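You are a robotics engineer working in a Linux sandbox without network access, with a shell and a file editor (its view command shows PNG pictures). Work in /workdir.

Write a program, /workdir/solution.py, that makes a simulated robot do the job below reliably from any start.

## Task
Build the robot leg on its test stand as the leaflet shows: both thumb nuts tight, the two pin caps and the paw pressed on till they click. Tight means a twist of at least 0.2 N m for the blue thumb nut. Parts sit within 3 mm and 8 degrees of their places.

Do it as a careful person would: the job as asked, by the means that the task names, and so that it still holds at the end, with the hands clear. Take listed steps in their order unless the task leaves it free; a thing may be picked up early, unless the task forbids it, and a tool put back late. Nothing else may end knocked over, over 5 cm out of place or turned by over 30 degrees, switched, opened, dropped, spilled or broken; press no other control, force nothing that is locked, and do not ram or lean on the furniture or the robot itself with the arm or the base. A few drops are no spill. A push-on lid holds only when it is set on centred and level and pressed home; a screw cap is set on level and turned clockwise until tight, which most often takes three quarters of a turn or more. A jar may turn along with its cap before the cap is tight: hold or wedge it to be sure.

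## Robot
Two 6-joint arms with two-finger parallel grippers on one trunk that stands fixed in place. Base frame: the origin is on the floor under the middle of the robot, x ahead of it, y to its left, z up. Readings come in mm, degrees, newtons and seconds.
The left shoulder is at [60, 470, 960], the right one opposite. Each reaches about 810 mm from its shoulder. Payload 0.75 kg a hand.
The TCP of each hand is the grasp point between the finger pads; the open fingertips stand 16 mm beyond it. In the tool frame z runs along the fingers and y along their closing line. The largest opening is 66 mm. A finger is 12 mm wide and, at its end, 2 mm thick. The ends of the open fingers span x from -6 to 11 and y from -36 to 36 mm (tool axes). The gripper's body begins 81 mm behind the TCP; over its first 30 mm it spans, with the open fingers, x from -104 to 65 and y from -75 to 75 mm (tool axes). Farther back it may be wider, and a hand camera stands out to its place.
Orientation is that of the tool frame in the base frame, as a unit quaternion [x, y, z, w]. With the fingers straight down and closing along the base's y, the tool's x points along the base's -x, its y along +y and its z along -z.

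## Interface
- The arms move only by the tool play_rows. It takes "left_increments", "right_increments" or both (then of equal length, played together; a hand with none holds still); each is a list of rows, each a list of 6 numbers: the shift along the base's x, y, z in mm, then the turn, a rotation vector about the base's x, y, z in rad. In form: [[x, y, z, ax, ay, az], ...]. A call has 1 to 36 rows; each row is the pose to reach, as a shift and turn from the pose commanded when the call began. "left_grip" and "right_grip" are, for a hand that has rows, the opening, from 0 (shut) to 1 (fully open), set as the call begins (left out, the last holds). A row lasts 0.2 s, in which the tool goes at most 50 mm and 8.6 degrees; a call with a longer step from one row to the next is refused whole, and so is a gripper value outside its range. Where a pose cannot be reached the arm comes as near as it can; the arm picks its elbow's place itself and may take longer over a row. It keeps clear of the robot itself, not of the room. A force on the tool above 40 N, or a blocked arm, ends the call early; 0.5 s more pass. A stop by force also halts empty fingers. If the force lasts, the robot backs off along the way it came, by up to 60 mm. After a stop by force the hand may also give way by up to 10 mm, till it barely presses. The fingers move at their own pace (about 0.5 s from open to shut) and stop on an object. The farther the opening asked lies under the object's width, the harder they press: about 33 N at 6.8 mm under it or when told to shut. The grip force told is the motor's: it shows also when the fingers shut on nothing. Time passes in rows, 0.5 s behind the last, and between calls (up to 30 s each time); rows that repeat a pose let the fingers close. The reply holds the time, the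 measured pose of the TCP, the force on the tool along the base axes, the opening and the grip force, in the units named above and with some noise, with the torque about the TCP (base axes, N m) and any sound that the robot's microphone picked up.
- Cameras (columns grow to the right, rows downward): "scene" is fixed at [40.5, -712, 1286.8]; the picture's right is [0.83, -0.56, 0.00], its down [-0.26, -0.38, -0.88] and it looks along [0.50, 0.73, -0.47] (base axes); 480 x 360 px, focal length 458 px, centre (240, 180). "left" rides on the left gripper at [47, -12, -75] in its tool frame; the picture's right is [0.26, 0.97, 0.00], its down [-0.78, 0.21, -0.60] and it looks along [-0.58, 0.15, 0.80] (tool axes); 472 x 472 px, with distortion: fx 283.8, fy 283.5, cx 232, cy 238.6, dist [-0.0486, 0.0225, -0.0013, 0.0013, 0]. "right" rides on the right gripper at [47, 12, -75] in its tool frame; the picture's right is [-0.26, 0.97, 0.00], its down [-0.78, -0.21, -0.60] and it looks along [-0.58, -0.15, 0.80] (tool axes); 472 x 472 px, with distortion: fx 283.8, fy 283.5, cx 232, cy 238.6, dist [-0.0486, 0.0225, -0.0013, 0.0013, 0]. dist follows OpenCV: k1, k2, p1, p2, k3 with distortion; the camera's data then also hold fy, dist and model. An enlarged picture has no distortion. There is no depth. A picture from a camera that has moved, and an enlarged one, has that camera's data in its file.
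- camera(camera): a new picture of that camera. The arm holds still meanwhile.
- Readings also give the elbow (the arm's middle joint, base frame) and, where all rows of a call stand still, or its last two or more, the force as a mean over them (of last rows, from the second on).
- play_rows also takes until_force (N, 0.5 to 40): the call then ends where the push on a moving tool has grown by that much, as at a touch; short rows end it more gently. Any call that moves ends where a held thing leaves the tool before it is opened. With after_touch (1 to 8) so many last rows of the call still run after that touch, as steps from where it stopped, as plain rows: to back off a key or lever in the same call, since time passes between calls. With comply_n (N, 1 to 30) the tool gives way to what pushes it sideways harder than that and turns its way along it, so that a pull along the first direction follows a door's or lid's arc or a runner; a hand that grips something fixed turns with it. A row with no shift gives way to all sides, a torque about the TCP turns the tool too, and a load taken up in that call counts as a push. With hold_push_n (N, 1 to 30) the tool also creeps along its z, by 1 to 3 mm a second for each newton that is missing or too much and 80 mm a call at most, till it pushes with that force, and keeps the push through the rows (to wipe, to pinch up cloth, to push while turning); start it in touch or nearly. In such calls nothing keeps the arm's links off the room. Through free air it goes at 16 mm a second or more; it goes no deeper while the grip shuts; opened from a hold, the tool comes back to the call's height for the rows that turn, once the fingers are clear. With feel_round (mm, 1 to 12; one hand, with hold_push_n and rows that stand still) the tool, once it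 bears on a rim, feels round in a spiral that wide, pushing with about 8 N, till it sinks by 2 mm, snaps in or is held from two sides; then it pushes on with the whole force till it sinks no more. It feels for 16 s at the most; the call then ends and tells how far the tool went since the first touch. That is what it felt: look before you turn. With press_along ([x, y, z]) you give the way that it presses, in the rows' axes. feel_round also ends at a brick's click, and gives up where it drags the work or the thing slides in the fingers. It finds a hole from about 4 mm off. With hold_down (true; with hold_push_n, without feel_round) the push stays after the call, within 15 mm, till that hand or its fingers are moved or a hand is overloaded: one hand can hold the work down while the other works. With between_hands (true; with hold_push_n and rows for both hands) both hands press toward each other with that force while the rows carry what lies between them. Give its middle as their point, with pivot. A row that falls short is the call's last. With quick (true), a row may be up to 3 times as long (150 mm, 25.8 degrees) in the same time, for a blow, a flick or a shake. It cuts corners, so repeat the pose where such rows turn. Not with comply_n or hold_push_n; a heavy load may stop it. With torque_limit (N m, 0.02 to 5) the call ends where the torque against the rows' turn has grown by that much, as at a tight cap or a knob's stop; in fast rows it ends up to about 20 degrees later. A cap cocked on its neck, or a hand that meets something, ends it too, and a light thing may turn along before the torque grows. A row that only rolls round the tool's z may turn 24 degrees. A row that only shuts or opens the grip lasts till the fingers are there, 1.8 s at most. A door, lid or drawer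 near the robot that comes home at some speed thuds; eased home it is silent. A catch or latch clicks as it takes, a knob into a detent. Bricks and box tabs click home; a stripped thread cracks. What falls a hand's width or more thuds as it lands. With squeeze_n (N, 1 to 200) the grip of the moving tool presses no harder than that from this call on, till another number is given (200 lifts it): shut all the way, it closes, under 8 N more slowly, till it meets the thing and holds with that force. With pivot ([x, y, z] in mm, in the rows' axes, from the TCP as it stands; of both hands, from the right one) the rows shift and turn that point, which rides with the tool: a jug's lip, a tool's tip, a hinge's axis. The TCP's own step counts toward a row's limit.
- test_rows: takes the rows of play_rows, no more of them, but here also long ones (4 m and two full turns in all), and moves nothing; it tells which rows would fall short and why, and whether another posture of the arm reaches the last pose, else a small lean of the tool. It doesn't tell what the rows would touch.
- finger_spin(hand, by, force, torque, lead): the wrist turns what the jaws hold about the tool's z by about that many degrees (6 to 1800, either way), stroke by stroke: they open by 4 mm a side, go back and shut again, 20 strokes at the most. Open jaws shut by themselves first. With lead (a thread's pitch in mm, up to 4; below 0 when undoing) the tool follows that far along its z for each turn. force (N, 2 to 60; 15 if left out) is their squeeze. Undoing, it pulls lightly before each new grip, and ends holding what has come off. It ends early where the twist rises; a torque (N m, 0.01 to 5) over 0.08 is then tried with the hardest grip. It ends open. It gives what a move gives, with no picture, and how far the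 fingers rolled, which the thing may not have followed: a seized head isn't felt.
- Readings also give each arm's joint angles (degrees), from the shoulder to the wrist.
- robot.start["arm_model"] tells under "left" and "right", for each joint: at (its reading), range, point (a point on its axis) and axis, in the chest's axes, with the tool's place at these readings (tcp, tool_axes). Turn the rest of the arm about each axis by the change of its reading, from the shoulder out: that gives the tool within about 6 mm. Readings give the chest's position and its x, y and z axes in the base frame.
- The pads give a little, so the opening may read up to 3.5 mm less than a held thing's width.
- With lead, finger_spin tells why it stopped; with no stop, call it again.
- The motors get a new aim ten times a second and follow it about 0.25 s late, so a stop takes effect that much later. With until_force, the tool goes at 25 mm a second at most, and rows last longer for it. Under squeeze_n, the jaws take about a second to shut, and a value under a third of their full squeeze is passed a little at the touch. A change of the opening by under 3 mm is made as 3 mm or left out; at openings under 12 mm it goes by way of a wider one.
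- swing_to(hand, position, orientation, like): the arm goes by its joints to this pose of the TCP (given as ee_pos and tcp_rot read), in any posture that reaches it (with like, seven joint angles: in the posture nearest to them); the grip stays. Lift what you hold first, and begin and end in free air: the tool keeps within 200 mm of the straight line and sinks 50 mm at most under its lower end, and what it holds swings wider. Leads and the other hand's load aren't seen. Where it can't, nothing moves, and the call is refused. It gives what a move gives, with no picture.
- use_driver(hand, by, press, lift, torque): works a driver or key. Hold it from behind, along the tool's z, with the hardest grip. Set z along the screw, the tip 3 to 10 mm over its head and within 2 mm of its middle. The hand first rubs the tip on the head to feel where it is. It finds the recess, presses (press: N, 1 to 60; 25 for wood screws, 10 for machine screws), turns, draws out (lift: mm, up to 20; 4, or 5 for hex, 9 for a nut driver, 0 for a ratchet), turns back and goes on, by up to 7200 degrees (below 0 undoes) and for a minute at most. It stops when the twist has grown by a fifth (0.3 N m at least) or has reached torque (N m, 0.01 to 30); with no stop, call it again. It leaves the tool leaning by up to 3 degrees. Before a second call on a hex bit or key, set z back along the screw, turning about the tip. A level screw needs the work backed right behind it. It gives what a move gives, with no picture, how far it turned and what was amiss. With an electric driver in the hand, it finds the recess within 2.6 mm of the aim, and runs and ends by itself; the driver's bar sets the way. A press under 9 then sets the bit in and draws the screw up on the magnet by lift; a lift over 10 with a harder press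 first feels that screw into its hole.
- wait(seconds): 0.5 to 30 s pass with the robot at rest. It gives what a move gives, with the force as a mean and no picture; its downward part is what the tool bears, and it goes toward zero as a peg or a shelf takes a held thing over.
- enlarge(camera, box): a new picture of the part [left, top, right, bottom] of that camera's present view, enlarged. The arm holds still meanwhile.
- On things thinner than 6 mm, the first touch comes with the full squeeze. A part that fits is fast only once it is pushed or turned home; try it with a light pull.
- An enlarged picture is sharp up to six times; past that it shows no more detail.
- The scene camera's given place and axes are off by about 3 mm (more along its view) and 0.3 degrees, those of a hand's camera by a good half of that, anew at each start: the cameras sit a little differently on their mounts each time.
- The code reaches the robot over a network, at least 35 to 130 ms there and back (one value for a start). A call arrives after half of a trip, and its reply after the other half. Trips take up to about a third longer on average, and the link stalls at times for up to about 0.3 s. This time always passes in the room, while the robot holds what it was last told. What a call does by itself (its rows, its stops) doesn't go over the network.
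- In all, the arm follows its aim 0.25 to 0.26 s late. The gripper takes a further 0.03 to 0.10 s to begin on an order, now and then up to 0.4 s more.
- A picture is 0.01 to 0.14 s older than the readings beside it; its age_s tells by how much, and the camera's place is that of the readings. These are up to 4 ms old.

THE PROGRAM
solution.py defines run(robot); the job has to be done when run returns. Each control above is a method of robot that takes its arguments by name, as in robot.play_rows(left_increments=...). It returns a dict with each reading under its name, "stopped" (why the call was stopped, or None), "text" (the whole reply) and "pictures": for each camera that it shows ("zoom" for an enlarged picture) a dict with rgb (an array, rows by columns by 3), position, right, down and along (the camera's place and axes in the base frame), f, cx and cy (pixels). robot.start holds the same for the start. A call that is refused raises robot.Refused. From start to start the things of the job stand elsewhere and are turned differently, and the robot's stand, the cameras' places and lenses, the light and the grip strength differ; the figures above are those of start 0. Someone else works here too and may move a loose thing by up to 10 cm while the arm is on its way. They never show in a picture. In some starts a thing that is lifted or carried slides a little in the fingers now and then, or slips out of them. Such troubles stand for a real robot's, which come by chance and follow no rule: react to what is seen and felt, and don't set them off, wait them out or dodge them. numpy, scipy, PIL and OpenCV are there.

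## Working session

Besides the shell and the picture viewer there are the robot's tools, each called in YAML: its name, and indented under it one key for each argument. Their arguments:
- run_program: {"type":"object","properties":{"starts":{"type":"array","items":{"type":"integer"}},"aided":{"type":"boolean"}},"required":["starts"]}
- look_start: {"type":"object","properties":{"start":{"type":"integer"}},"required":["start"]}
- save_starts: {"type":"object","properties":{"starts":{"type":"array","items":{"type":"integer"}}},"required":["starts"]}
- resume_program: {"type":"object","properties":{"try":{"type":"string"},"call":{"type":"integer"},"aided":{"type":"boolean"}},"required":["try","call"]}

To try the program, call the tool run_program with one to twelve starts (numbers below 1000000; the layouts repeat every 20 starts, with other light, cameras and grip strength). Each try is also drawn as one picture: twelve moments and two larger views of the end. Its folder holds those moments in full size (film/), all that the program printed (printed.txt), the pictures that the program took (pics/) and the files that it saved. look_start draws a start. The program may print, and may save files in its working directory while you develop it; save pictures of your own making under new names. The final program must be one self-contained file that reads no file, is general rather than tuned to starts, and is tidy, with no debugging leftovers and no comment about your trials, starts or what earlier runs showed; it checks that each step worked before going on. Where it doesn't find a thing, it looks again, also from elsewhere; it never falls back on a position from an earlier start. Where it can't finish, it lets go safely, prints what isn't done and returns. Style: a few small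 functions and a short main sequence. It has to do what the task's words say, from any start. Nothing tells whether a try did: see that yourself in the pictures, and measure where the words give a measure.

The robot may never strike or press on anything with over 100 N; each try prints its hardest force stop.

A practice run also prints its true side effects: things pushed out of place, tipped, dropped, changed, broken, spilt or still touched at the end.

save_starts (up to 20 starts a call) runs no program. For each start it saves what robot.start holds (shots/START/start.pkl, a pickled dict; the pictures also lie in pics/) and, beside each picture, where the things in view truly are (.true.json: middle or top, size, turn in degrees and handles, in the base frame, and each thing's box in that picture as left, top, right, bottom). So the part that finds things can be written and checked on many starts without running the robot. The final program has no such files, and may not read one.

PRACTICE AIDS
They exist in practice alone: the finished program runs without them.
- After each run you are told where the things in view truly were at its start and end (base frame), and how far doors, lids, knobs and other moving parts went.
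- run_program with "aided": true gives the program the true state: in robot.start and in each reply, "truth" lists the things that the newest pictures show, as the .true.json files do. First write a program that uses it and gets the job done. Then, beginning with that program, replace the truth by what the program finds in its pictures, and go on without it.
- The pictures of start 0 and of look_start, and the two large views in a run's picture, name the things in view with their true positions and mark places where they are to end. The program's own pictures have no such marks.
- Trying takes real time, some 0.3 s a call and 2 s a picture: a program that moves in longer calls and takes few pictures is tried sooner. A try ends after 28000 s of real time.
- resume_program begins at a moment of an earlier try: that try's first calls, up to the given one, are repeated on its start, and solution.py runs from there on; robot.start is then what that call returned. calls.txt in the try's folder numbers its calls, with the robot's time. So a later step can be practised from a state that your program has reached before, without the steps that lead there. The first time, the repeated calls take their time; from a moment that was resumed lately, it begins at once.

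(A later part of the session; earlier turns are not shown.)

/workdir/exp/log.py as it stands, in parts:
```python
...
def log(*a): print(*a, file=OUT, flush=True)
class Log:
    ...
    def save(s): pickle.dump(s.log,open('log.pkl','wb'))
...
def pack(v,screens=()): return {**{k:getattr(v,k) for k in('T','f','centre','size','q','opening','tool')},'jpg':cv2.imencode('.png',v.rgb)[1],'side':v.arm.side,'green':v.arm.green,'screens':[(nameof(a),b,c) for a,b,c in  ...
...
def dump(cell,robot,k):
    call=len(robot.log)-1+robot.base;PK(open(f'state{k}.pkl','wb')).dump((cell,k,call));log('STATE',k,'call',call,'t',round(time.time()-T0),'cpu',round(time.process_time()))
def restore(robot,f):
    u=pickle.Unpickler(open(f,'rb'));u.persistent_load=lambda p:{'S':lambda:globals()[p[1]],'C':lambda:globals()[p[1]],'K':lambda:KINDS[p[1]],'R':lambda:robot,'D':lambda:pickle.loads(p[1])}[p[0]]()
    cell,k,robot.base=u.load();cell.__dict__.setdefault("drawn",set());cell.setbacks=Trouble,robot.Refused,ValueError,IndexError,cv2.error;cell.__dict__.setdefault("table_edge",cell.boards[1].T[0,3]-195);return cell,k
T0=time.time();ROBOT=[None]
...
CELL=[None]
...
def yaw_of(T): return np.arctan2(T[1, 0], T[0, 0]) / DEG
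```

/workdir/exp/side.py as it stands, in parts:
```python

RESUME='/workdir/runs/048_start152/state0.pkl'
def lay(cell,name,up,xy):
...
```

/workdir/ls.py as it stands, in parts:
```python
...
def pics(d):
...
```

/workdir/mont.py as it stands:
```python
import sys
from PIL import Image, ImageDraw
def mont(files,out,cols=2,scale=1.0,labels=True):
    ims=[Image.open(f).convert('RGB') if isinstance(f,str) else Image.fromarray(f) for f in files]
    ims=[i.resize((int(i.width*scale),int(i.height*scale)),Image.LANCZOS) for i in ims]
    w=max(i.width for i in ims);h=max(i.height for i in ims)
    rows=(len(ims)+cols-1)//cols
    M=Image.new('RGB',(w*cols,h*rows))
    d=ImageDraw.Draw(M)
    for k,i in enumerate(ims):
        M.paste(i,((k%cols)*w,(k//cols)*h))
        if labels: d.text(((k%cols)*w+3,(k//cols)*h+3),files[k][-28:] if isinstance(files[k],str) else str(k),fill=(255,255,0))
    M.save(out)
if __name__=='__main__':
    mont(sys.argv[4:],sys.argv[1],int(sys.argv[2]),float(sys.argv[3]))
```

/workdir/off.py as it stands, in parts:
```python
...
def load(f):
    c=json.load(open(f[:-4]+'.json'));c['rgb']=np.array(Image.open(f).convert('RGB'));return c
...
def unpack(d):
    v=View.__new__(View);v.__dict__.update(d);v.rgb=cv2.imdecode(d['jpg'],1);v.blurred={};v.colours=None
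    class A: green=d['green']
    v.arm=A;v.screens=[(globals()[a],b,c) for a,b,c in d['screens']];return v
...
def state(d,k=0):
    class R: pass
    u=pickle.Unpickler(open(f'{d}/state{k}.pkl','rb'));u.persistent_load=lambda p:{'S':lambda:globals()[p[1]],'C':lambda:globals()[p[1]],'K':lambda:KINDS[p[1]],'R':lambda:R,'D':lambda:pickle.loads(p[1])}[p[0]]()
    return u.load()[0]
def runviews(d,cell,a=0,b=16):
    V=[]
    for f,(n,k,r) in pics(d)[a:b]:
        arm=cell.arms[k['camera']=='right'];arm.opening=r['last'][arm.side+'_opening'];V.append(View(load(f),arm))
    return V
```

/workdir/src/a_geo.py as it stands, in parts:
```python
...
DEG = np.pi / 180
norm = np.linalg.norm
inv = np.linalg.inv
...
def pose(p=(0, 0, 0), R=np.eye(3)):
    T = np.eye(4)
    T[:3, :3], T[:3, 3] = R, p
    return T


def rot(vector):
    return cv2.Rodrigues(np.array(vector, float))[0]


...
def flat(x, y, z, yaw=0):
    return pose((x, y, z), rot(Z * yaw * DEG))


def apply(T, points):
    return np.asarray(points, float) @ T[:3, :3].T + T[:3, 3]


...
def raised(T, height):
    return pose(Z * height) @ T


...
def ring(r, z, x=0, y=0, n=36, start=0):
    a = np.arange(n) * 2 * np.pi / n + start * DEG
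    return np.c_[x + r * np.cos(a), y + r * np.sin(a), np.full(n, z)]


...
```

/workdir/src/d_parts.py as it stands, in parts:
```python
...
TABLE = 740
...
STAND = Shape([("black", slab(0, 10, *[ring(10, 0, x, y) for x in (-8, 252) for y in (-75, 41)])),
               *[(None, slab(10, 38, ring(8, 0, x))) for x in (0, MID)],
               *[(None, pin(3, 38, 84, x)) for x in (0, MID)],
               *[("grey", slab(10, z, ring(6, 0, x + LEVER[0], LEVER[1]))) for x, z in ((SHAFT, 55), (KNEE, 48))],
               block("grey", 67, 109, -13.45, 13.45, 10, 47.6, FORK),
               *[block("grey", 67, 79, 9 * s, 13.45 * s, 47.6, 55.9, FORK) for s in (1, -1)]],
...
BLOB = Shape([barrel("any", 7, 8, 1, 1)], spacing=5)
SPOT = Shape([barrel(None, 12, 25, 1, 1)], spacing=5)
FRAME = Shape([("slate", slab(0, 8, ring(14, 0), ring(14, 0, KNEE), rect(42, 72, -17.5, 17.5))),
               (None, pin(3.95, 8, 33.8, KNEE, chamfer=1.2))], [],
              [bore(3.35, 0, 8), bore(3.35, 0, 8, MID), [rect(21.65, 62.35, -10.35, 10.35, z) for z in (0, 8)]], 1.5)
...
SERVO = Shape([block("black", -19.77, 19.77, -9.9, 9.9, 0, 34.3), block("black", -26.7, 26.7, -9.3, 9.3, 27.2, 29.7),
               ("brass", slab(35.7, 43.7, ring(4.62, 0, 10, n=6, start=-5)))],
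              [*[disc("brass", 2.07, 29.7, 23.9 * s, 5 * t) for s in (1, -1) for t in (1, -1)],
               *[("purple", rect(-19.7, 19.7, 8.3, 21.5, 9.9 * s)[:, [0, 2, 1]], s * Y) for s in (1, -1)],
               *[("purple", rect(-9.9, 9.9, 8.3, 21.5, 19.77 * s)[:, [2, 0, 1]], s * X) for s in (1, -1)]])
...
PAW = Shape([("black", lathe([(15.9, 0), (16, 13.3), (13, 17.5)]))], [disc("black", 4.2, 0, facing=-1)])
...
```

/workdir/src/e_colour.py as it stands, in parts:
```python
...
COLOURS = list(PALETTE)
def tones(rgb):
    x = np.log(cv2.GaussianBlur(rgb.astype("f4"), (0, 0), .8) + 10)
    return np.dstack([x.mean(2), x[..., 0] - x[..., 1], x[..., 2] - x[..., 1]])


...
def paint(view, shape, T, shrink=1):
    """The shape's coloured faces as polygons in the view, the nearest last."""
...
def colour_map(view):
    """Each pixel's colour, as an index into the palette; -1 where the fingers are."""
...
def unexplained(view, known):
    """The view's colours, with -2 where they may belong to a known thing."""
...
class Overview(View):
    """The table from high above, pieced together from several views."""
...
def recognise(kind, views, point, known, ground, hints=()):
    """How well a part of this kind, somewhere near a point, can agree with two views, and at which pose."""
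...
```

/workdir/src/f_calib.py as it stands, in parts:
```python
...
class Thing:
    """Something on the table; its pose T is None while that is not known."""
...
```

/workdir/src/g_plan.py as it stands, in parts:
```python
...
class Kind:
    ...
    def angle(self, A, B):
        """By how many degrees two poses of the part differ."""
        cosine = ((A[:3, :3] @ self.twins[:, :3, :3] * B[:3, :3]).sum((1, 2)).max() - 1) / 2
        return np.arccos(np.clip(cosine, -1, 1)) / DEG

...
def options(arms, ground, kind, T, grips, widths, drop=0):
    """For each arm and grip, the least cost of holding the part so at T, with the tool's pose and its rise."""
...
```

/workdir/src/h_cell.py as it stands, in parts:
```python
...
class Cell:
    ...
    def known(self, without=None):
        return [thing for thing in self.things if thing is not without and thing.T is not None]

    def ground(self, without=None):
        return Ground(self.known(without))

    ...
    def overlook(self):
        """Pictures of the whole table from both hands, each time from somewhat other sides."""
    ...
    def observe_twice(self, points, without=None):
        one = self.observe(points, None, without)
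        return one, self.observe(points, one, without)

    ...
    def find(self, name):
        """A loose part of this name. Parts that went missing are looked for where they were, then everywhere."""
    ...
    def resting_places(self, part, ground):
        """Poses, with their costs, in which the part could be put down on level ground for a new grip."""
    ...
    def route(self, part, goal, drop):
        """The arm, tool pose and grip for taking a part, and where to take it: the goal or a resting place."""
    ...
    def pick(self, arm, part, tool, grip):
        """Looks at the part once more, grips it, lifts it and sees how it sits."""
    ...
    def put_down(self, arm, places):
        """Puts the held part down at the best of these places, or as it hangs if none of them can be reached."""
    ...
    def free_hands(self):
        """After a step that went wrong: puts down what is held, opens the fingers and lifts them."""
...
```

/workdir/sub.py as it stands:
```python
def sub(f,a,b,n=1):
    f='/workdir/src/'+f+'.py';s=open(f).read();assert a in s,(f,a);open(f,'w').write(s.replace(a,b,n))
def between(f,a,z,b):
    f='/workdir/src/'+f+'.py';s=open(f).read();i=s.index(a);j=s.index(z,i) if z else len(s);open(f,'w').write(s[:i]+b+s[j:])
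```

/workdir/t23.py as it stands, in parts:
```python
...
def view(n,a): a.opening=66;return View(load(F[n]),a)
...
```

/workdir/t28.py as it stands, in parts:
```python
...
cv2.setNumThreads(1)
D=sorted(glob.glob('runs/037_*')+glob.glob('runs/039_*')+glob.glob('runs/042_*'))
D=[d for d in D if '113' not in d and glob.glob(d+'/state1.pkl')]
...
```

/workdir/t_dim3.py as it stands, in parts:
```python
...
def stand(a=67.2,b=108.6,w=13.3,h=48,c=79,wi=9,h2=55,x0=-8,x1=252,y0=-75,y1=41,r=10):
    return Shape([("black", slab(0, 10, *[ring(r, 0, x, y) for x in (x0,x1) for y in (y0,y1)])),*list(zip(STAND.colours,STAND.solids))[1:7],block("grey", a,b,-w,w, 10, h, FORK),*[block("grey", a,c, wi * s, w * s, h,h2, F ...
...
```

```bash
cd /workdir; cut -c1-170 runs/053_start152/out.txt | grep -v "^   \|measure" | head -80
```

```text
route frame 15.1 [18.3 19.8 19.9 20. ] 44 [13.3 13.3] [0.3 1.  0. ] [385.  -25.  757.5]
  at grip left [ 0.7 -0.2 -1.  -0.2 -0.1 -0.3] tilt 50 [-5.1 83.5 10.6]
  shut 6.2 7.9 28.9 [ 0.7 -0.7 -1. ]
#2 in hand frame 0.74 /0.68 130 [ 0.5  0.2  0.1  0.   0.2 -0.1] 6.2
  down [-0.3 -0.1  1.7 -0.2 -0.5 -0.1]
LAID
#3 identify frame 0.63 [382.5 -25.2 757.2] 90
route frame 15.3 [ 8.4 12.3 12.5 12.6] 162 [ 0.  13.7] [0. 0. 1.] [420.   55.  766.9]
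  at grip left [ 0.1 -0.6  1.3  0.   0.1  0.1] tilt 40 [-0.1 83.5 10.6]
  shut 6.2 7.9 28.8 [ 0.2 -1.1  1.3]
#5 in hand frame 0.68 /0.63 160 [-0.4  0.2  0.  -0.  -0.2  0.2] 6.2
  down [ 0.2 -0.4  5.8  0.2 -0.7  0.2]
#6 identify frame 0.11 [403.2  54.5 771. ] 14
area frame -3 [816.6  80. ]
area frame -3 [816.6  80. ]
area frame -3 [816.6  80. ]
area None 15 [ 536.  -493.4]
#7 identify frame 0.24 [ 540.8 -497.9  763.8] 95
area None 12 [ 793.7 -159.8]
#8 identify frame 0.08 [ 837.2 -151.5  757.7] 178
area None 1 [ 492.  -493.4]
area None 1 [ 492.  -493.4]
area frame -3 [816.6  80. ]
area frame -3 [816.6  80. ]
area frame -3 [816.6  80. ]
area None 4 [396.1 108. ]
area None 4 [396.1 108. ]
area None 4 [396.1 108. ]
area None 4 [396.1 108. ]
TROUBLE no frame is to be seen 
area frame -3 [816.6  80. ]
area frame -3 [816.6  80. ]
area frame -3 [816.6  80. ]
area None 15 [779.7 273.8]
#9 identify frame 0.01 [821.6 252.2 760.4] 104
area None 3 [ 464.  -493.4]
area None 3 [ 464.  -493.4]
area None 3 [ 464.  -493.4]
area frame -3 [816.6  80. ]
area frame -3 [816.6  80. ]
area frame -3 [816.6  80. ]
area None 11 [ 793.7 -159.8]
#10 identify frame 0.01 [ 821.4 -145.   773.3] 105
area None 0 [807.7  80. ]
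area None 0 [807.7  80. ]
area None 0 [807.7  80. ]
TROUBLE no frame is to be seen 
area frame -3 [816.6  80. ]
area frame -3 [816.6  80. ]
area frame -3 [816.6  80. ]
area None 5 [ 306.2 -493.4]
area None 5 [ 306.2 -493.4]
area None 5 [ 306.2 -493.4]
area None 5 [ 306.2 -493.4]
area frame -3 [816.6  80. ]
area frame -3 [816.6  80. ]
area frame -3 [816.6  80. ]
area None 21 [779.7 273.8]
#11 identify frame 0.0 [768.5 252.5 734.1] 81
area None 2 [ 745.7 -483.4]
area None 2 [ 745.7 -483.4]
area None 2 [ 745.7 -483.4]
TROUBLE no frame is to be seen 
area frame -3 [816.6  80. ]
area frame -3 [816.6  80. ]
area frame -3 [816.6  80. ]
area None 13 [ 492.  -493.4]
#12 identify frame 0.22 [ 498.7 -505.7  753.9] 90
area None 9 [ 793.7 -159.8]
#13 identify frame 0.01 [863.  -92.5 692.2] 0
area None 7 [ 536.  -493.4]
#14 identify frame 0.15 [ 538.8 -499.1  755.9] 104
area None 0 [807.7  82. ]
area frame -3 [816.6  78. ]
area frame -3 [816.6  78. ]
area frame -3 [816.6  78. ]
area None 4 [ 344.1 -493.4]
area None 4 [ 344.1 -493.4]
area None 4 [ 344.1 -493.4]
area None 4 [ 344.1 -493.4]
```

```bash
cd /workdir; grep -n "shin" runs/053_start152/out.txt | grep -v "area\|measure" | cut -c1-150 | head -20; cd runs/053_start152; P=$(ls pics/*.png | sed -n '10,13p'); python ../../mont.py ../../v/a.png 4 0.62 fit002.jpg fit003.jpg fit005.jpg fit006.jpg $P
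```

```text
167:route shin inf [17.4 17.5 17.7 17.7] 96 [ inf 13.5] [0. 0. 1.] [400. -35. 754.]
171:#31 in hand shin 0.5 /0.67 378 [ 1.3  0.2  0.2  0.2 -0.3 -0.6] 30.8
173:#32 identify shin 0.68 [398.6 -35.7 754.2] 0
174:route shin 16.1 [16.6 16.7 16.8 16.8] 96 [ inf 13.5] [ 0.3 -1.   0. ] [ 405.  -175.   760.8]
178:#34 in hand shin 0.73 /0.68 227 [-2.   0.   0.2  0.2 -0.3  0.7] 6.4
181:#35 identify shin 0.52 [ 405.5 -174.9  759.5] 90
182:route shin 15.2 [7.4 7.7 7.9 7.9] 287 [ 0.  13.7] [0. 0. 1.] [400. -35. 754.]
186:#37 in hand shin 0.73 /0.52 233 [ 2.   0.2  0.8 -0.   0.3  0.2] 6.4
188:#38 identify shin 0.67 [400.5 -34.7 754. ] 0
189:route shin 0.1 [] 0 [ 0.  13.7] [0. 0. 1.] [525.9  38.2 802. ]
193:#40 in hand shin 0.55 /0.67 374 [ 1.5  0.2  0.3  0.1 -0.2 -0.3] 30.8
```

View /workdir/v/a.png

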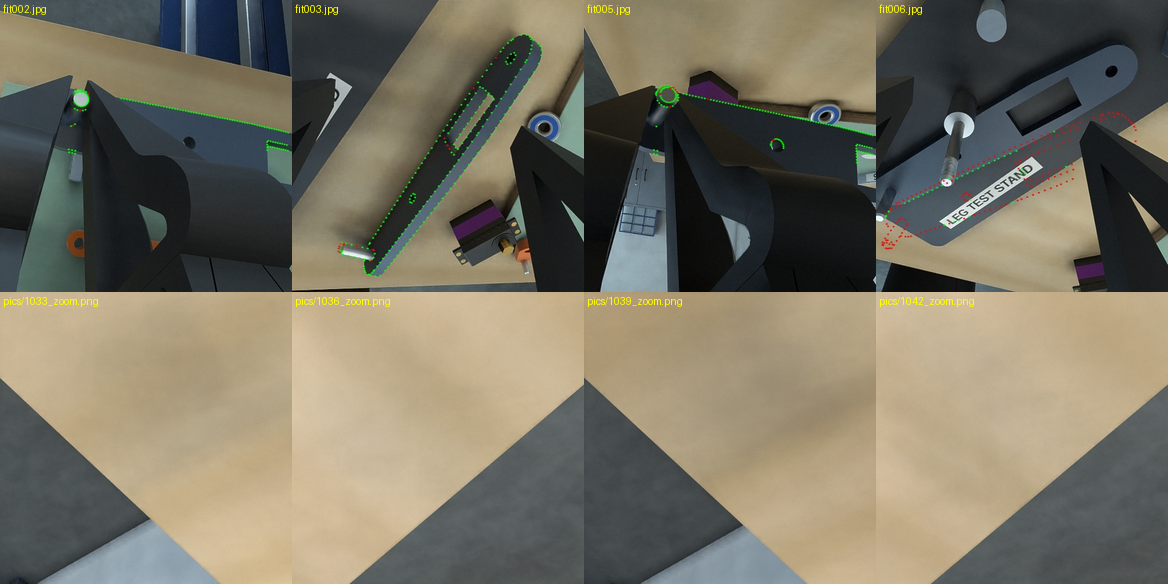

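```bash
cd /workdir; sed -n '1,/^def recognise/p' src/e_colour.py
```

```text
# ---------------------------------------------------------------- finding things by their colours

# brightness, red over green and blue over green (logarithms), against the green of the boards
PALETTE = dict(green=(0, 0, 0), wood=(.08, .28, -.12), black=(-.85, .15, .11), white=(.3, .17, .07),
               grey=(-.1, .1, .14), slate=(-.54, .03, .23), blue=(-.25, -.22, .55), orange=(-.3, .7, -.52),
               purple=(-.78, .44, .5), brass=(-.2, .36, -.38))
ALIKE = dict(black=["slate", "purple"], slate=["black", "grey"], white=["grey"], grey=["white", "slate"],
             purple=["black"], brass=["orange", "wood"], orange=["brass"], blue=["slate"], steel=["slate", "black"])
COLOURS = list(PALETTE)


def tones(rgb):
    x = np.log(cv2.GaussianBlur(rgb.astype("f4"), (0, 0), .8) + 10)
    return np.dstack([x.mean(2), x[..., 0] - x[..., 1], x[..., 2] - x[..., 1]])


def board_green(views):
    """The tone of the boards in one camera's views of the table."""
    seen = np.vstack([tones(view.rgb)[:230:3, ::3].reshape(-1, 3) for view in views])
    seen = seen[seen[:, 0] > np.percentile(seen[:, 0], 35)]
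    green = np.median(seen[seen[:, 1:].sum(1) < np.percentile(seen[:, 1:].sum(1), 15)], 0)
    for _ in range(3):
        green = np.median(seen[norm(seen[:, 1:] - green[1:], axis=1) < .08], 0)
    return green


def paint(view, shape, T, shrink=1):
    """The shape's coloured faces as polygons in the view, the nearest last."""
    eye, polygons = view.T[:3, 3], []
    faces = sorted(zip(shape.colours, shape.solids), key=lambda solid: apply(T, solid[1])[:, 2].max())
    faces += [(c, points) for c, points, normal in shape.marks if T[:3, :3] @ normal @ (eye - apply(T, points[0])) > 0]
    for colour, points in faces:
        c = apply(inv(view.T) @ T, points)
        front, back = c[c[:, 2] > 20, None], c[c[:, 2] <= 20]
        if len(front):
            cuts = front + (back - front) * (20 - front[..., 2:]) / (back[:, 2:] - front[..., 2:])
            c = np.vstack([front[:, 0], cuts.reshape(-1, 3)])
            pixels = (c[:, :2] / c[:, 2:] * view.f + view.centre) / shrink
            polygons.append((colour or "steel", cv2.convexHull(pixels.round().astype("i4"))))
    return polygons


def colour_map(view):
    """Each pixel's colour, as an index into the palette; -1 where the fingers are."""
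    if view.colours is None:
        tone, palette = tones(view.rgb) - view.arm.green, np.array(list(PALETTE.values()), "f4")
        ground = (norm(tone[..., None, 1:] - palette[:2, 1:], axis=3).min(2) < .05) & (tone[..., 0] > -.7)
        if ground.mean() > .05:
            tone[..., 0] -= np.median(tone[ground, 0])
        misses = [np.square((tone - p) * np.float32([.25, 1, 1])).sum(2) for p in palette]
        view.colours = np.argmin(misses, 0).astype("i2")
        grid = np.mgrid[2:view.size[1]:4, 2:view.size[0]:4][::-1].transpose(1, 2, 0)
        ahead = view.T[:3, 3] + 150 * unit(view.rays(grid))
        shown = view.shows(ahead.reshape(-1, 3), border=0).reshape(ahead.shape[:2])
        view.colours[cv2.resize(shown.astype("u1"), tuple(view.size), interpolation=cv2.INTER_NEAREST) == 0] = -1
    return view.colours


def unexplained(view, known):
    """The view's colours, with -2 where they may belong to a known thing."""
    colours = colour_map(view).copy()
    vivid = np.isin(colours, [COLOURS.index(colour) for colour in ("orange", "blue", "white")])
    for thing in known:
        for colour, polygon in paint(view, thing.shape, thing.T):
            mask = cv2.fillConvexPoly(np.zeros(colours.shape, "u1"), polygon, 1)
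            mask = cv2.polylines(mask, [polygon], True, 1, int(view.f / 55)) > 0
            if colour not in ("green", "steel"):
                mask &= (worth(colour)[colours] > 0) | ~(vivid | (colour == "black"))
            if colour != "green":
                colours[mask] = -2
    return colours


def worth(colour):
    """How much each colour of the palette, a known thing and an unseen place speak for this colour."""
    own = dict(steel=("white", "grey"), any=COLOURS[2:]).get(colour, [colour])
    return np.float32([1 if c in own else .4 if c in ALIKE.get(colour, ()) else -1 if c in ("green", "wood") else -.4
                       for c in COLOURS] + [-.25, 0])


def match(view, layers, shape, guesses, reach, shrink=1):
    """Slides the shape over a view's colours from each guess; gives the area found in its colours, and the pose."""
    maps, results = {}, []
    for T in guesses:
        middle = apply(T, shape.middle)
        pixel, c = view.project(middle)
        scale = view.f / max(c[2], 50) / shrink
        r, rim = int(reach * scale) + 1, int(min(12, shape.radius / 4) * scale) + 1
        faces = paint(view, shape, T, shrink)
        corners = np.vstack([polygon for _, polygon in faces])[:, 0]
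        low = np.maximum(corners.min(0) - rim, -r)
        size = np.maximum(np.minimum(corners.max(0) + rim + 1, view.size // shrink + r) - low, 1)
        colours = list(dict(faces))
        labels = np.zeros(size[::-1], "u1")
        for colour, polygon in faces:
            cv2.fillConvexPoly(labels, polygon - low.astype("i4"), colours.index(colour) + 1)
        halo = (cv2.dilate(labels, np.ones((2 * rim + 1,) * 2, "u1")) > 0) & (labels == 0)
        score = -1e-3 * norm(np.mgrid[-r:r + 1, -r:r + 1], axis=0) / r * (labels > 0).sum()
        for k, colour in enumerate(colours):
            if colour not in maps:
                votes = worth(colour)[np.array(layers)]
                votes = np.float32(votes.sum(0) / (np.count_nonzero(votes, 0) + .5))
                maps[colour] = cv2.blur(votes, (shrink, shrink))[::shrink, ::shrink]
            part = cv2.warpAffine(maps[colour], np.c_[np.eye(2), r - low], tuple(map(int, size + 2 * r)))
            score += cv2.matchTemplate(part, np.float32(labels == k + 1), cv2.TM_CCORR)
            if k == 0:
                score -= cv2.matchTemplate(np.maximum(part, 0), np.float32(halo), cv2.TM_CCORR)
        shift = (np.array(np.unravel_index(score.argmax(), score.shape)[::-1]) - r) * shrink
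        results.append((score.max() / scale ** 2, pose(view.on_level(pixel + shift, middle[2]) - middle) @ T))
    return results


class Overview(View):
    """The table from high above, pieced together from several views."""

    def __init__(self, views, known=(), grain=4):
        self.T = pose((490, 80, TABLE + 4000), np.diag([1., -1, -1]))
        self.f, self.size = 4000 / grain, np.array([620, 1200]) // grain
        self.centre, self.maps = self.size / 2, [(view, unexplained(view, known)) for view in views]
        self.table, self.rise = np.ones(self.size[::-1], "u1"), 0
        layers, margin = self.layers(0), np.ones((28 // grain + 1,) * 2)
        bare = np.isin(layers, (0, 1)).sum(0) > (layers != -1).sum(0) / 2
        bare = cv2.morphologyEx(bare.astype("u1"), cv2.MORPH_OPEN, margin)
        if bare.any():
            self.table = cv2.erode(cv2.fillConvexPoly(bare, cv2.convexHull(np.argwhere(bare)[:, ::-1]), 1), margin)
        level = self.on_level(np.indices(self.size).T, TABLE + 27)
        self.rise = Ground(known).depths(np.eye(4), level[..., None, :], [3])[0].clip(0, 50)[..., None]

    def layers(self, height):
        """What each view shows at this height over the table or on top of tall things, where it looks down steeply."""
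        level, layers = self.on_level(np.indices(self.size).T, TABLE + height + self.rise), []
        for view, colours in self.maps:
            layers.append(cv2.remap(colours, view.project(level)[0].astype("f4"), None, cv2.INTER_NEAREST,
                                    borderValue=-1))
            layers[-1][unit(view.T[:3, 3] - level)[..., 2] < .5] = -1
        return np.where(self.table, layers, COLOURS.index("wood"))

    def find(self, shape, x, y, reach, yaws, heights=(8,)):
        guesses = [flat(x, y, TABLE, yaw) @ pose(-shape.middle * [1, 1, 0]) for yaw in yaws]
        return max([found for z in heights for found in match(self, self.layers(z), shape, guesses, reach)], key=first)


def recognise(kind, views, point, known, ground, hints=()):
```

```bash
cd /workdir; cat ls.py; sed -n '/^def sweep/,$p' src/c_fit.py; cat > t30.py <<'E'
from off import *
c=state('runs/048_start152',0);d='runs/053_start152'
L=pics(d);print([(i,f[-12:-9],k['box'][2]-k['box'][0]) for i,(f,(n,k,r)) in enumerate(L[:30])])
E
python t30.py
```

```text
import sys,pickle,glob,json
def pics(d):
    log=pickle.load(open(d+'/log.pkl','rb'));fs=sorted(f for f in glob.glob(d+'/pics/*.png') if '/000_' not in f)
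    last=None
    for n,k,r in log:
        if 'left_ee_pos' in r: last=r
        r['last']=last
    es=[e for e in log[1:] if e[2].get('pictures')]
    assert len(fs)==len(es),(len(fs),len(es))
    return list(zip(fs,es))
if __name__=='__main__':
  for d in sys.argv[1:]:
    print(d,' '.join(f[-12:-9].strip('/')+':'+(e[2]['tag']['name'].split()[-1] if 'tag' in e[2] else e[1]['camera']) for f,e in pics(d)))
def sweep(view, shape, guesses, reach, screens=()):
    """Slides the shape's edges over the view from each guess; gives the three best agreements, with their poses."""
    scale = view.f / max(view.project(apply(guesses[0], shape.middle))[1][2], 50)
    step, results = max(round(scale / 2), 1), []
    r = int(reach * scale / step) + 1
    if (step, "ridges") not in view.blurred:
        view.blurred[step, "ridges"] = list(ridges(view, step))
    contrast = np.pad(view.blurred[step, "ridges"], ((0, 0), (r, r), (r, r)))
    windows = np.lib.stride_tricks.sliding_window_view(contrast, (2 * r + 1,) * 2, (1, 2))
    for T in guesses:
        edges = Edges(view, shape, T, 0, screens, most=200)
        ways = (np.arctan2(*edges.normals.T[::-1]) / np.pi * 8).round().astype(int) % 8
        columns, rows = (edges.pixels / step).round().astype(int).T
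        met = windows[ways, rows, columns].sum(0) / (len(ways) + 10)
        peaks = np.argsort(-met * (met == cv2.dilate(met, np.ones((3, 3)))), None)[:3]
        shifts = (np.c_[divmod(peaks, 2 * r + 1)[::-1]] - r) * step / scale
        results.append([(met.flat[k], pose(view.T[:3, :2] @ shift) @ T) for k, shift in zip(peaks, shifts)])
    return results


def locate(view, shape, guess, prior, reach, screens=(), frame=None):
    """The best fit within the reach (mm) of a guess."""
    starts = [guess, *[T for _, T in sweep(view, shape, [guess], reach, screens)[0]]]
    fits = [Fit(shape, guess, [view], prior, 2.5, screens, frame=frame, start=T) for T in starts]
    return max(fits, key=lambda fit: fit.score - .005 * norm(gap(fit.T, guess)[:3]))


def agree(shape, guess, views, prior, screens):
    """How well the shape suits each view where it suits them best together, and that pose."""
    T = Fit(shape, guess, views, prior, 2.5, screens, finest=.3).T
    return np.mean([Fit(shape, T, [view], spread(1, .5), 1.5, screens).score for view in views]), TTraceback (most recent call last):
  File "/workdir/t30.py", line 3, in <module>
    L=pics(d);print([(i,f[-12:-9],k['box'][2]-k['box'][0]) for i,(f,(n,k,r)) in enumerate(L[:30])])
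  File "/workdir/ls.py", line 9, in pics
    assert len(fs)==len(es),(len(fs),len(es))
           ^^^^^^^^^^^^^^^^
AssertionError: (325, 324)
```

```bash
cd /workdir; python - <<'E'
s=open('ls.py').read()
s=s.replace("if '/000_' not in f)","if '/000_' not in f);fs.sort(key=lambda f:int(f.split('/')[-1].split('_')[0]))").replace("    assert len(fs)==len(es),(len(fs),len(es))","    assert len(fs)>=len(es),(len(fs),len(es));fs=fs[len(fs)-len(es):]")
open('ls.py','w').write(s)
E
cat > t30.py <<'E'
from off import *
c=state('runs/048_start152',0);d='runs/053_start152'
L=pics(d);print([(i,f[-12:-9],k['box'][2]-k['box'][0]) for i,(f,(n,k,r)) in enumerate(L[:26])])
V=runviews(d,c,6,24)
PAL=np.array([(90,160,110),(200,170,120),(0,0,0),(255,255,255),(160,160,160),(0,200,255),(0,0,255),(255,120,0),(255,0,255),(255,255,0),(60,0,0),(90,90,0)],'u1')
ims=[]
for i in (0,1,5,6,8,9):
    v=V[i];ims.append(np.vstack([v.rgb,PAL[colour_map(v)]]))
Image.fromarray(cv2.resize(np.hstack(ims),None,fx=.55,fy=.55,interpolation=cv2.INTER_AREA)).save('v/a.png')
E
python t30.py
```

```text
[(0, '207', 333.0), (1, '215', 326.0), (2, '227', 300.0), (3, '230', 277.0), (4, '234', 313.0), (5, '242', 324.0), (6, '253', 287.0), (7, '257', 290.0), (8, '261', 472.0), (9, '264', 472.0), (10, '269', 472.0), (11, '272', 472.0), (12, '275', 472.0), (13, '279', 472.0), (14, '282', 472.0), (15, '286', 472.0), (16, '290', 472.0), (17, '293', 472.0), (18, '296', 472.0), (19, '299', 472.0), (20, '303', 472.0), (21, '307', 472.0), (22, '311', 472.0), (23, '314', 472.0), (24, '318', 157.0), (25, '322', 156.0)]
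```

View /workdir/v/a.png

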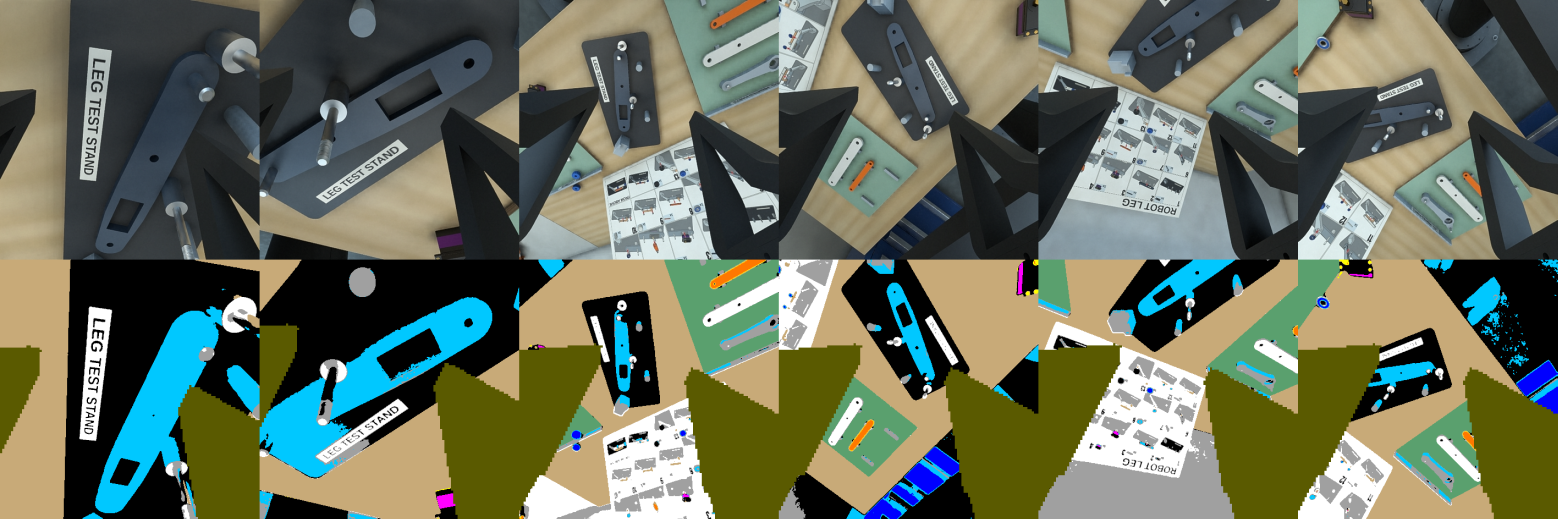

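```bash
cd /workdir; cat > exp/dark.py <<'E'

RESUME='/workdir/runs/048_start152/state1.pkl'
def lay(cell,name,tilt,at):
    cell.drawn=set(cell.boards)
    for _ in range(3):
        p=cell.find(name);g=cell.ground(p);k=p.kind;R=[]
        for yaw in range(0,360,20):
            T=pose(apply(cell.stand.T,(*at,20)),rot(Z*yaw*DEG)@rot(X*tilt*DEG))@pose(-p.shape.middle);R.append(raised(T,TABLE+10-apply(T,p.shape.corners)[:,2].min()))
        H=lambda T:options(cell.arms,g,k,T,k.grips,k.spans,1)[0]
        flatH=np.min([H(T) for c,T in cell.resting_places(p,g)]+[H(p.T)],0)
        goal=min([((H(T)+flatH+k.costs).min(),T) for T in R],key=first)[1]
        arm,tool,gi,T=cell.route(p,goal,1);cell.pick(arm,p,tool,gi);cell.put_down(arm,[(0,T)])
        if T is goal: return p
def run(robot):
    robot=ROBOT[0]=Log(robot);cv2.setNumThreads(1)
    cell,k=restore(robot,RESUME);CELL[0]=cell;out={}
    for name,tilt,at in ('servo',90,(100,-55)),('paw',0,(10,-50)):
        try:
            p=lay(cell,name,tilt,at);log('LAID');p.T=p.last
            out[name]=p.last,[[pack(v) for v in cell.observe_twice(ring(28,apply(p.last,p.shape.middle)[2]+5,*(apply(p.last,p.shape.middle)[:2]+d),12),p)] for d in (0,10)]
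        except Exception:
            import traceback;log('CRASH',traceback.format_exc()[-500:])
        cell.free_hands()
    out['all']=[pack(v) for v in cell.overlook()];pickle.dump(out,open('views.pkl','wb'));dump(cell,robot,50)
    robot.save()
E
./mk dark
```

```text
(no output)
```

resume_program:
  try: "048_start152"
  call: 207
  aided: true

```text
start 152: the program ran to its end; ended at 1101 s after 157 calls; force stops 0; side effects: none; picture: runs/054_start152/film.png
truly, at the start (base frame, mm): leg test stand middle [457.0, 69.0, 782.0], turned -22.0 degrees; dark thigh frame middle [354.0, 358.0, 776.0], turned -93.0 degrees; purple knee servo middle [334.0, -97.0, 762.0], turned -47.0 degrees; orange crank middle [304.0, -158.0, 758.0], turned 91.0 degrees; small knee bearing middle [372.0, -266.0, 754.0], turned -57.0 degrees; small knee bearing middle [426.0, -113.0, 749.0], turned -66.0 degrees; pale shin middle [543.0, 345.0, 765.0], turned -53.0 degrees; orange link rod middle [412.0, 354.0, 762.0], turned -93.0 degrees; aluminium spacer middle [299.0, -189.0, 747.0], turned -95.0 degrees; aluminium spacer middle [353.0, -305.0, 761.0], turned -63.0 degrees; white thigh cover middle [468.0, 352.0, 762.0], turned -93.0 degrees; white pin cap middle [508.0, -180.0, 756.0], turned -19.0 degrees; white pin cap middle [350.0, -367.0, 756.0], turned -130.0 degrees; blue thumb nut middle [570.0, -205.0, 758.0], turned 137.0 degrees; blue thumb nut middle [624.0, -262.0, 747.0], turned -151.0 degrees; black rubber paw middle [443.0, -383.0, 755.0], turned -31.0 degrees
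truly, at the end (base frame, mm): leg test stand middle [457.0, 69.0, 782.0], turned -22.0 degrees; dark thigh frame middle [428.0, 99.0, 795.0], turned -23.0 degrees; purple knee servo middle [423.0, 44.0, 760.0], turned 0.0 degrees; orange crank middle [304.0, -158.0, 758.0], turned 91.0 degrees; small knee bearing middle [372.0, -266.0, 754.0], turned -57.0 degrees; small knee bearing middle [426.0, -113.0, 749.0], turned -66.0 degrees; pale shin middle [543.0, 345.0, 765.0], turned -53.0 degrees; orange link rod middle [412.0, 354.0, 762.0], turned -93.0 degrees; aluminium spacer middle [299.0, -189.0, 747.0], turned -95.0 degrees; aluminium spacer middle [353.0, -305.0, 761.0], turned -63.0 degrees; white thigh cover middle [468.0, 352.0, 762.0], turned -93.0 degrees; white pin cap middle [508.0, -180.0, 756.0], turned -19.0 degrees; white pin cap middle [350.0, -367.0, 756.0], turned -130.0 degrees; blue thumb nut middle [570.0, -205.0, 758.0], turned 137.0 degrees; blue thumb nut middle [624.0, -262.0, 747.0], turned -151.0 degrees; black rubber paw middle [340.0, 81.0, 759.0], turned 138.0 degrees
```

```bash
cd /workdir; cut -c1-170 runs/054_start152/out.txt | grep -v "^   \|measure" | head -40; cat > t31.py <<'E'
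from off import *
O=pickle.load(open('runs/054_start152/views.pkl','rb'))
PAL=np.array([(90,160,110),(200,170,120),(0,0,0),(255,255,255),(160,160,160),(0,200,255),(0,0,255),(255,120,0),(255,0,255),(255,255,0),(60,0,0),(90,90,0)],'u1')
V=[unpack(d) for n in ('servo','paw') if n in O for d in O[n][1][0]]+[unpack(O['all'][i]) for i in (3,4)]
ims=[np.vstack([v.rgb,PAL[colour_map(v)]]) for v in V]
Image.fromarray(cv2.resize(np.hstack(ims),None,fx=.55,fy=.55,interpolation=cv2.INTER_AREA)).save('v/a.png')
E
python t31.py
```

```text
route servo inf [4.7 4.9 5.7 5.7] 48 [0.2 0.3] [0. 0. 1.] [295.   10.  761.9]
  at grip right [ 0.8  0.5  0.7  0.2  0.2 -0.4] tilt 0 [ 3.   0.  13.1]
  shut 19.0 19.8 28.2 [2.3 0.9 1.8]
#2 in hand servo 0.47 /0.67 436 [ 0.4  0.2 -1.5 -0.2  0.2  1. ] 19.0
  down [ 0.4 -0.3  1.1 -0.1 -0.  -0. ]
#3 identify servo 0.6 [295.9   9.3 762.3] 0
route servo 2.9 [4.7 4.9 5.7 5.7] 48 [0.2 0.3] [ 0. -1.  0.] [419.1  45.8 759.9]
  at grip right [ 0.6  0.8  0.5  0.2 -0.   0.1] tilt 50 [-9.5 -0.  10.7]
  shut 38.8 39.5 28.5 [0.7 0.8 0.5]
#5 in hand servo 0.62 /0.60 248 [-0.5 -0.1 -0.4  0.1 -0.4 -0.4] 38.8
  down [ 0.8  1.6  1.6  0.3 -0.  -0.1]
LAID
route paw 0.2 [] 0 [0.  0.1] [0. 0. 1.] [337.7  84.5 758.8]
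  at grip right [-0.8 -0.1 -0.5 -0.2  0.2 -0.2] tilt 6 [-1.4  0.  10.4]
  shut 29.6 32 28.8 [-1.7 -0.1 -0.7]
#7 in hand paw 0.26 /0.55 215 [-0.8  0.1 -0.2  0.1 -0.5 -0.1] 29.6
  down [-1.1  0.2  1.2  0.2  0.1  0.2]
LAID
STATE 50 call 364 t 152 cpu 29
```

View /workdir/v/a.png

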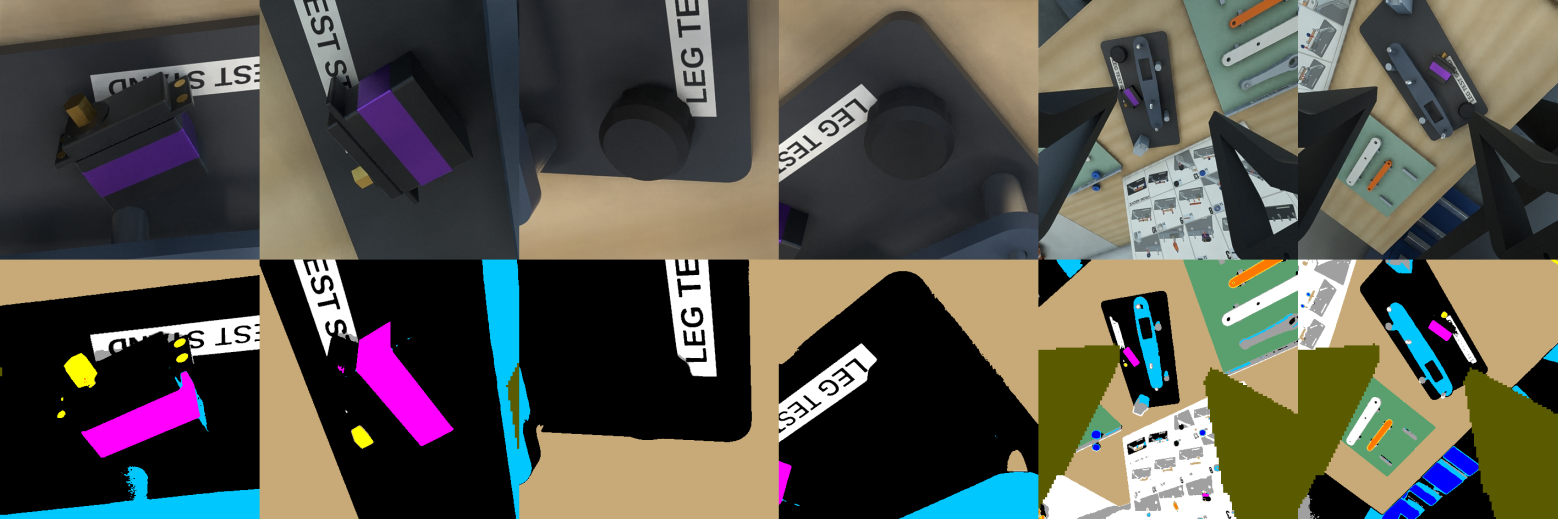

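```bash
cd /workdir; cat > e.py <<'E'
from sub import *
f='e_colour'
sub(f,'''    for thing in known:
        for colour, polygon in paint(view, thing.shape, thing.T):''','''    dark_missing = {FRAME, SERVO, PAW} - {thing.shape for thing in known}
    for thing in known:
        for colour, polygon in paint(view, thing.shape, thing.T):''')
sub(f,'''            if colour != "green":
''','''            if dark_missing and thing.shape is STAND and colour == "black" and mask.any():
                light = tones(view.rgb)[..., 0]     # on the black plate, dark parts show by a tint or as still darker
                mask &= (colours == COLOURS.index("black")) & (light > np.median(light[mask]) - .22)
            if colour != "green":
''')
E
python e.py; cat > t31.py <<'E'
from off import *
O=pickle.load(open('runs/054_start152/views.pkl','rb'));c=state('runs/054_start152',50)
PAL=np.array([(90,160,110),(200,170,120),(0,0,0),(255,255,255),(160,160,160),(0,200,255),(0,0,255),(255,120,0),(255,0,255),(255,255,0),(120,0,0),(90,90,0)],'u1')
A=[unpack(d) for d in O['all']];ims=[]
def cands(c,A,shape,n=3):
    out=[]
    for _ in range(n):
        area,T=Overview(A,c.known()+out,2).find(shape,490,80,600,range(0,360,8) if shape in(SERVO,FRAME) else [0],(9,20,30));print('  ',round(area),apply(T,shape.middle)[:2].round(),end='');out.append(Thing('n',SPOT,flat(*apply(T,shape.middle)[:2],TABLE)))
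    print()
for n in 'servo','paw':
    p=[p for p in c.parts if p.name==n][0];T0=p.T;p.T=None;print(n,apply(T0,p.shape.middle));cands(c,A,p.shape);cands(c,A,BLOB)
    for j,pair in enumerate(O[n][1]):
        V=[unpack(d) for d in pair];s,T=recognise(p.kind,V,apply(T0,p.shape.middle)+(j*10,j*10,5),c.known(),c.ground());print(round(s,2),apply(T,p.shape.middle),p.kind.angle(T,T0).round(),p.clarity)
    ims+=[PAL[unexplained(v,c.known())] for v in [*V,A[3]]];p.T=T0
Image.fromarray(cv2.resize(np.hstack(ims),None,fx=.5,fy=.5,interpolation=cv2.INTER_AREA)).save('v/a.png')
c=state('runs/048_start152',0);V=runviews('runs/053_start152',c,6,24);p=c.parts[0];print(p.name);p.T=None;cands(c,V[2:],FRAME)
s,T=recognise(p.kind,V[:2],np.array([430,62,765.]),c.known(),c.ground());print(s,apply(T,FRAME.middle),yaw_of(T) if 0 else '')
E
python t31.py
```

```text
servo [419.9   47.44 761.54]
   52 [436.  56.]   6 [ 810. -415.]   2 [ 800. -459.]
   85 [434.  54.]   75 [406.  56.]   52 [422.  76.]
0.53 [419.96  47.55 760.2 ] 0.0 0.6035800475229598
0.44 [420.4   47.45 759.93] 0.0 0.6035800475229598
paw [336.6   84.79 759.94]
   222 [338.  88.]   0 [815.  80.]   0 [815.  80.]
   70 [346.  84.]   25 [418.  78.]   17 [324.  80.]
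0.45 [337.06  84.92 759.01] 0.0 0.5477728969571718
0.53 [337.11  84.81 759.38] 6.0 0.5477728969571718
frame
   3283 [434.  70.]   2273 [434.  70.]   2273 [434.  70.]
0.7586022768770311 [431.89  72.77 767.02] 
```

View /workdir/v/a.png

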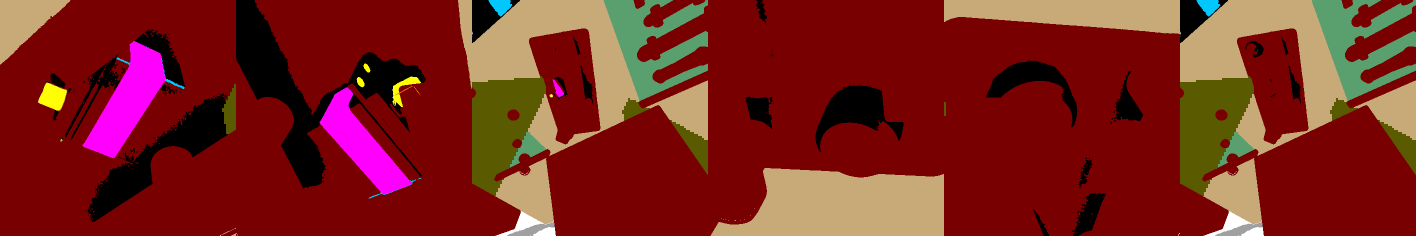

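```bash
cd /workdir; cat > t32.py <<'E'
from off import *
import multiprocessing as mp
cv2.setNumThreads(1)
def one(d):
    c=state(d,0);A=runviews(d,c,0,16);true={id(p):p.T for p in c.parts};out=[]
    for p in c.parts: p.T=None
    for p in c.parts:
        area,T=Overview(A,c.known(),2).find(p.shape,490,80,600,range(0,360,8) if not p.kind.round else [0],(9,20,30));m=apply(T,p.shape.middle)[:2]
        q=min([q for q in c.parts if q.T is None and true[id(q)] is not None],key=lambda q:norm(apply(true[id(q)],q.shape.middle)[:2]-m))
        e=norm(apply(true[id(q)],q.shape.middle)[:2]-m)
        if e>15 or q.name!=p.name: out.append((p.name,q.name,round(e),round(area),apply(inv(c.stand.T),[*m,750])[:2].round().tolist()))
        if e<25: q.T=true[id(q)]
    return d,out
D=sorted(glob.glob('runs/037_*')+glob.glob('runs/039_*'));D=[d for d in D if glob.glob(d+'/state0.pkl')]
with mp.Pool(2) as P:
    for r in P.imap(one,D): print(*r)
E
time python t32.py
```

```text
runs/037_start105 [('spacer', 'cap', 2, 165, [433.0, -6.0]), ('spacer', 'cap', 1, 158, [529.0, 18.0]), ('cap', 'spacer', 2, 129, [276.0, 25.0]), ('cap', 'spacer', 3, 34, [486.0, 32.0])]
runs/037_start106 [('spacer', 'cap', 1, 166, [75.0, 260.0]), ('spacer', 'cap', 2, 158, [63.0, 438.0]), ('cap', 'spacer', 2, 111, [58.0, 179.0]), ('cap', 'spacer', 4, 44, [198.0, 325.0])]
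runs/037_start109 [('crank', 'bearing', 55, 298, [19.0, -314.0]), ('spacer', 'cap', 1, 164, [95.0, -120.0]), ('spacer', 'cap', 1, 161, [206.0, -413.0]), ('cap', 'spacer', 2, 44, [204.0, -270.0]), ('cap', 'spacer', 3, 35, [196.0, -310.0])]
runs/037_start112 [('spacer', 'cap', 1, 187, [264.0, -228.0]), ('spacer', 'cap', 0, 167, [190.0, -462.0]), ('cap', 'spacer', 1, 87, [73.0, -316.0]), ('cap', 'spacer', 716, 33, [347.0, 291.0])]
runs/037_start113 [('spacer', 'cap', 1, 162, [318.0, 135.0]), ('spacer', 'cap', 1, 129, [136.0, 408.0]), ('cap', 'spacer', 1, 55, [129.0, 151.0]), ('cap', 'spacer', 3, 11, [158.0, 277.0])]
runs/037_start116 [('spacer', 'cap', 1, 172, [272.0, 388.0]), ('spacer', 'cap', 1, 165, [304.0, 87.0]), ('bearing', 'spacer', 418, 0, [-198.0, -90.0]), ('cap', 'spacer', 1, 59, [111.0, 193.0]), ('cap', 'spacer', 2, 57, [249.0, 253.0])]
runs/039_start101 [('spacer', 'cap', 1, 187, [7.0, -234.0]), ('spacer', 'cap', 2, 149, [-29.0, -349.0]), ('cap', 'spacer', 2, 64, [119.0, -156.0]), ('cap', 'spacer', 731, 33, [422.0, 263.0])]
runs/039_start119 [('spacer', 'cap', 1, 178, [159.0, 234.0]), ('cap', 'spacer', 2, 26, [224.0, 351.0])]
runs/039_start122 [('nut', 'nut', 239, 0, [405.0, 184.0]), ('spacer', 'cap', 1, 172, [328.0, -196.0]), ('spacer', 'cap', 1, 129, [293.0, -401.0]), ('cap', 'spacer', 3, 49, [283.0, -339.0]), ('cap', 'spacer', 1, 42, [240.0, -326.0])]
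runs/039_start125 [('spacer', 'cap', 1, 169, [431.0, -8.0]), ('spacer', 'spacer', 49, 169, [529.0, 16.0]), ('cap', 'spacer', 50, 179, [530.0, 16.0]), ('cap', 'spacer', 50, 179, [530.0, 16.0])]
runs/039_start129 [('spacer', 'cap', 0, 175, [95.0, -119.0]), ('spacer', 'cap', 1, 160, [206.0, -415.0]), ('cap', 'spacer', 2, 20, [196.0, -310.0]), ('cap', 'spacer', 1, 16, [203.0, -270.0])]
runs/039_start133 [('spacer', 'cap', 1, 159, [318.0, 135.0]), ('spacer', 'cap', 1, 138, [136.0, 409.0]), ('cap', 'spacer', 0, 34, [129.0, 149.0]), ('cap', 'spacer', 413, 0, [-147.0, -4.0])]
real	3m35.455s
user	6m54.396s
sys	0m5.962s
```

```bash
cd /workdir; python final.py; awk 'length>120' solution.py; grep -n "DEV\|log(" solution.py | head; sed -n '/def rests/,/def clears_hand/p' solution.py
```

```text
unused [('run', 1742), ('_', 646)]
undefined set()
1753 lines; >120: 1 max 121
        return [(np.eye(3), 0), (rot(axis * lean * DEG), 2 + (heights[lean] - heights[0]) / 5), *[(R, 0) for R in stays]]
637:    x = np.log(cv2.GaussianBlur(rgb.astype("f4"), (0, 0), .8) + 10)
    def rests(self, T):
        """Attitudes, with their costs, in which to let go of a part that lay at T, on its way to lying upright."""
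        up = max((T @ self.twins)[:, 2, :3], key=lambda up: up[2])
        tilt, axis = np.arccos(np.clip(up[2], -1, 1)) / DEG, unit(rotvec(swing(up, Z)))
        if tilt < 45:
            return [(np.eye(3), 0)]
        tilts = [] if self.shape is BEARING else [90] if tilt < 135 else [90, 105, 180]
        stays = [rot(axis * angle * DEG) for angle in (tilts if self.round else [tilt])]
        if tilt > 135 and not self.round:
            axis = unit(self.grips[0, :3, 1] * (self.grips[0, :3, 1] @ axis + 1e-6))
        heights = [((self.balance - self.shape.corners) @ rot(axis * a * DEG)[2]).max() for a in range(100)]
        lean = max(np.argmin(np.diff(heights) > 0) - 9, 5)       # from here it still falls upright
        return [(np.eye(3), 0), (rot(axis * lean * DEG), 2 + (heights[lean] - heights[0]) / 5), *[(R, 0) for R in stays]]

    def clears_hand(self, grip, width):
```

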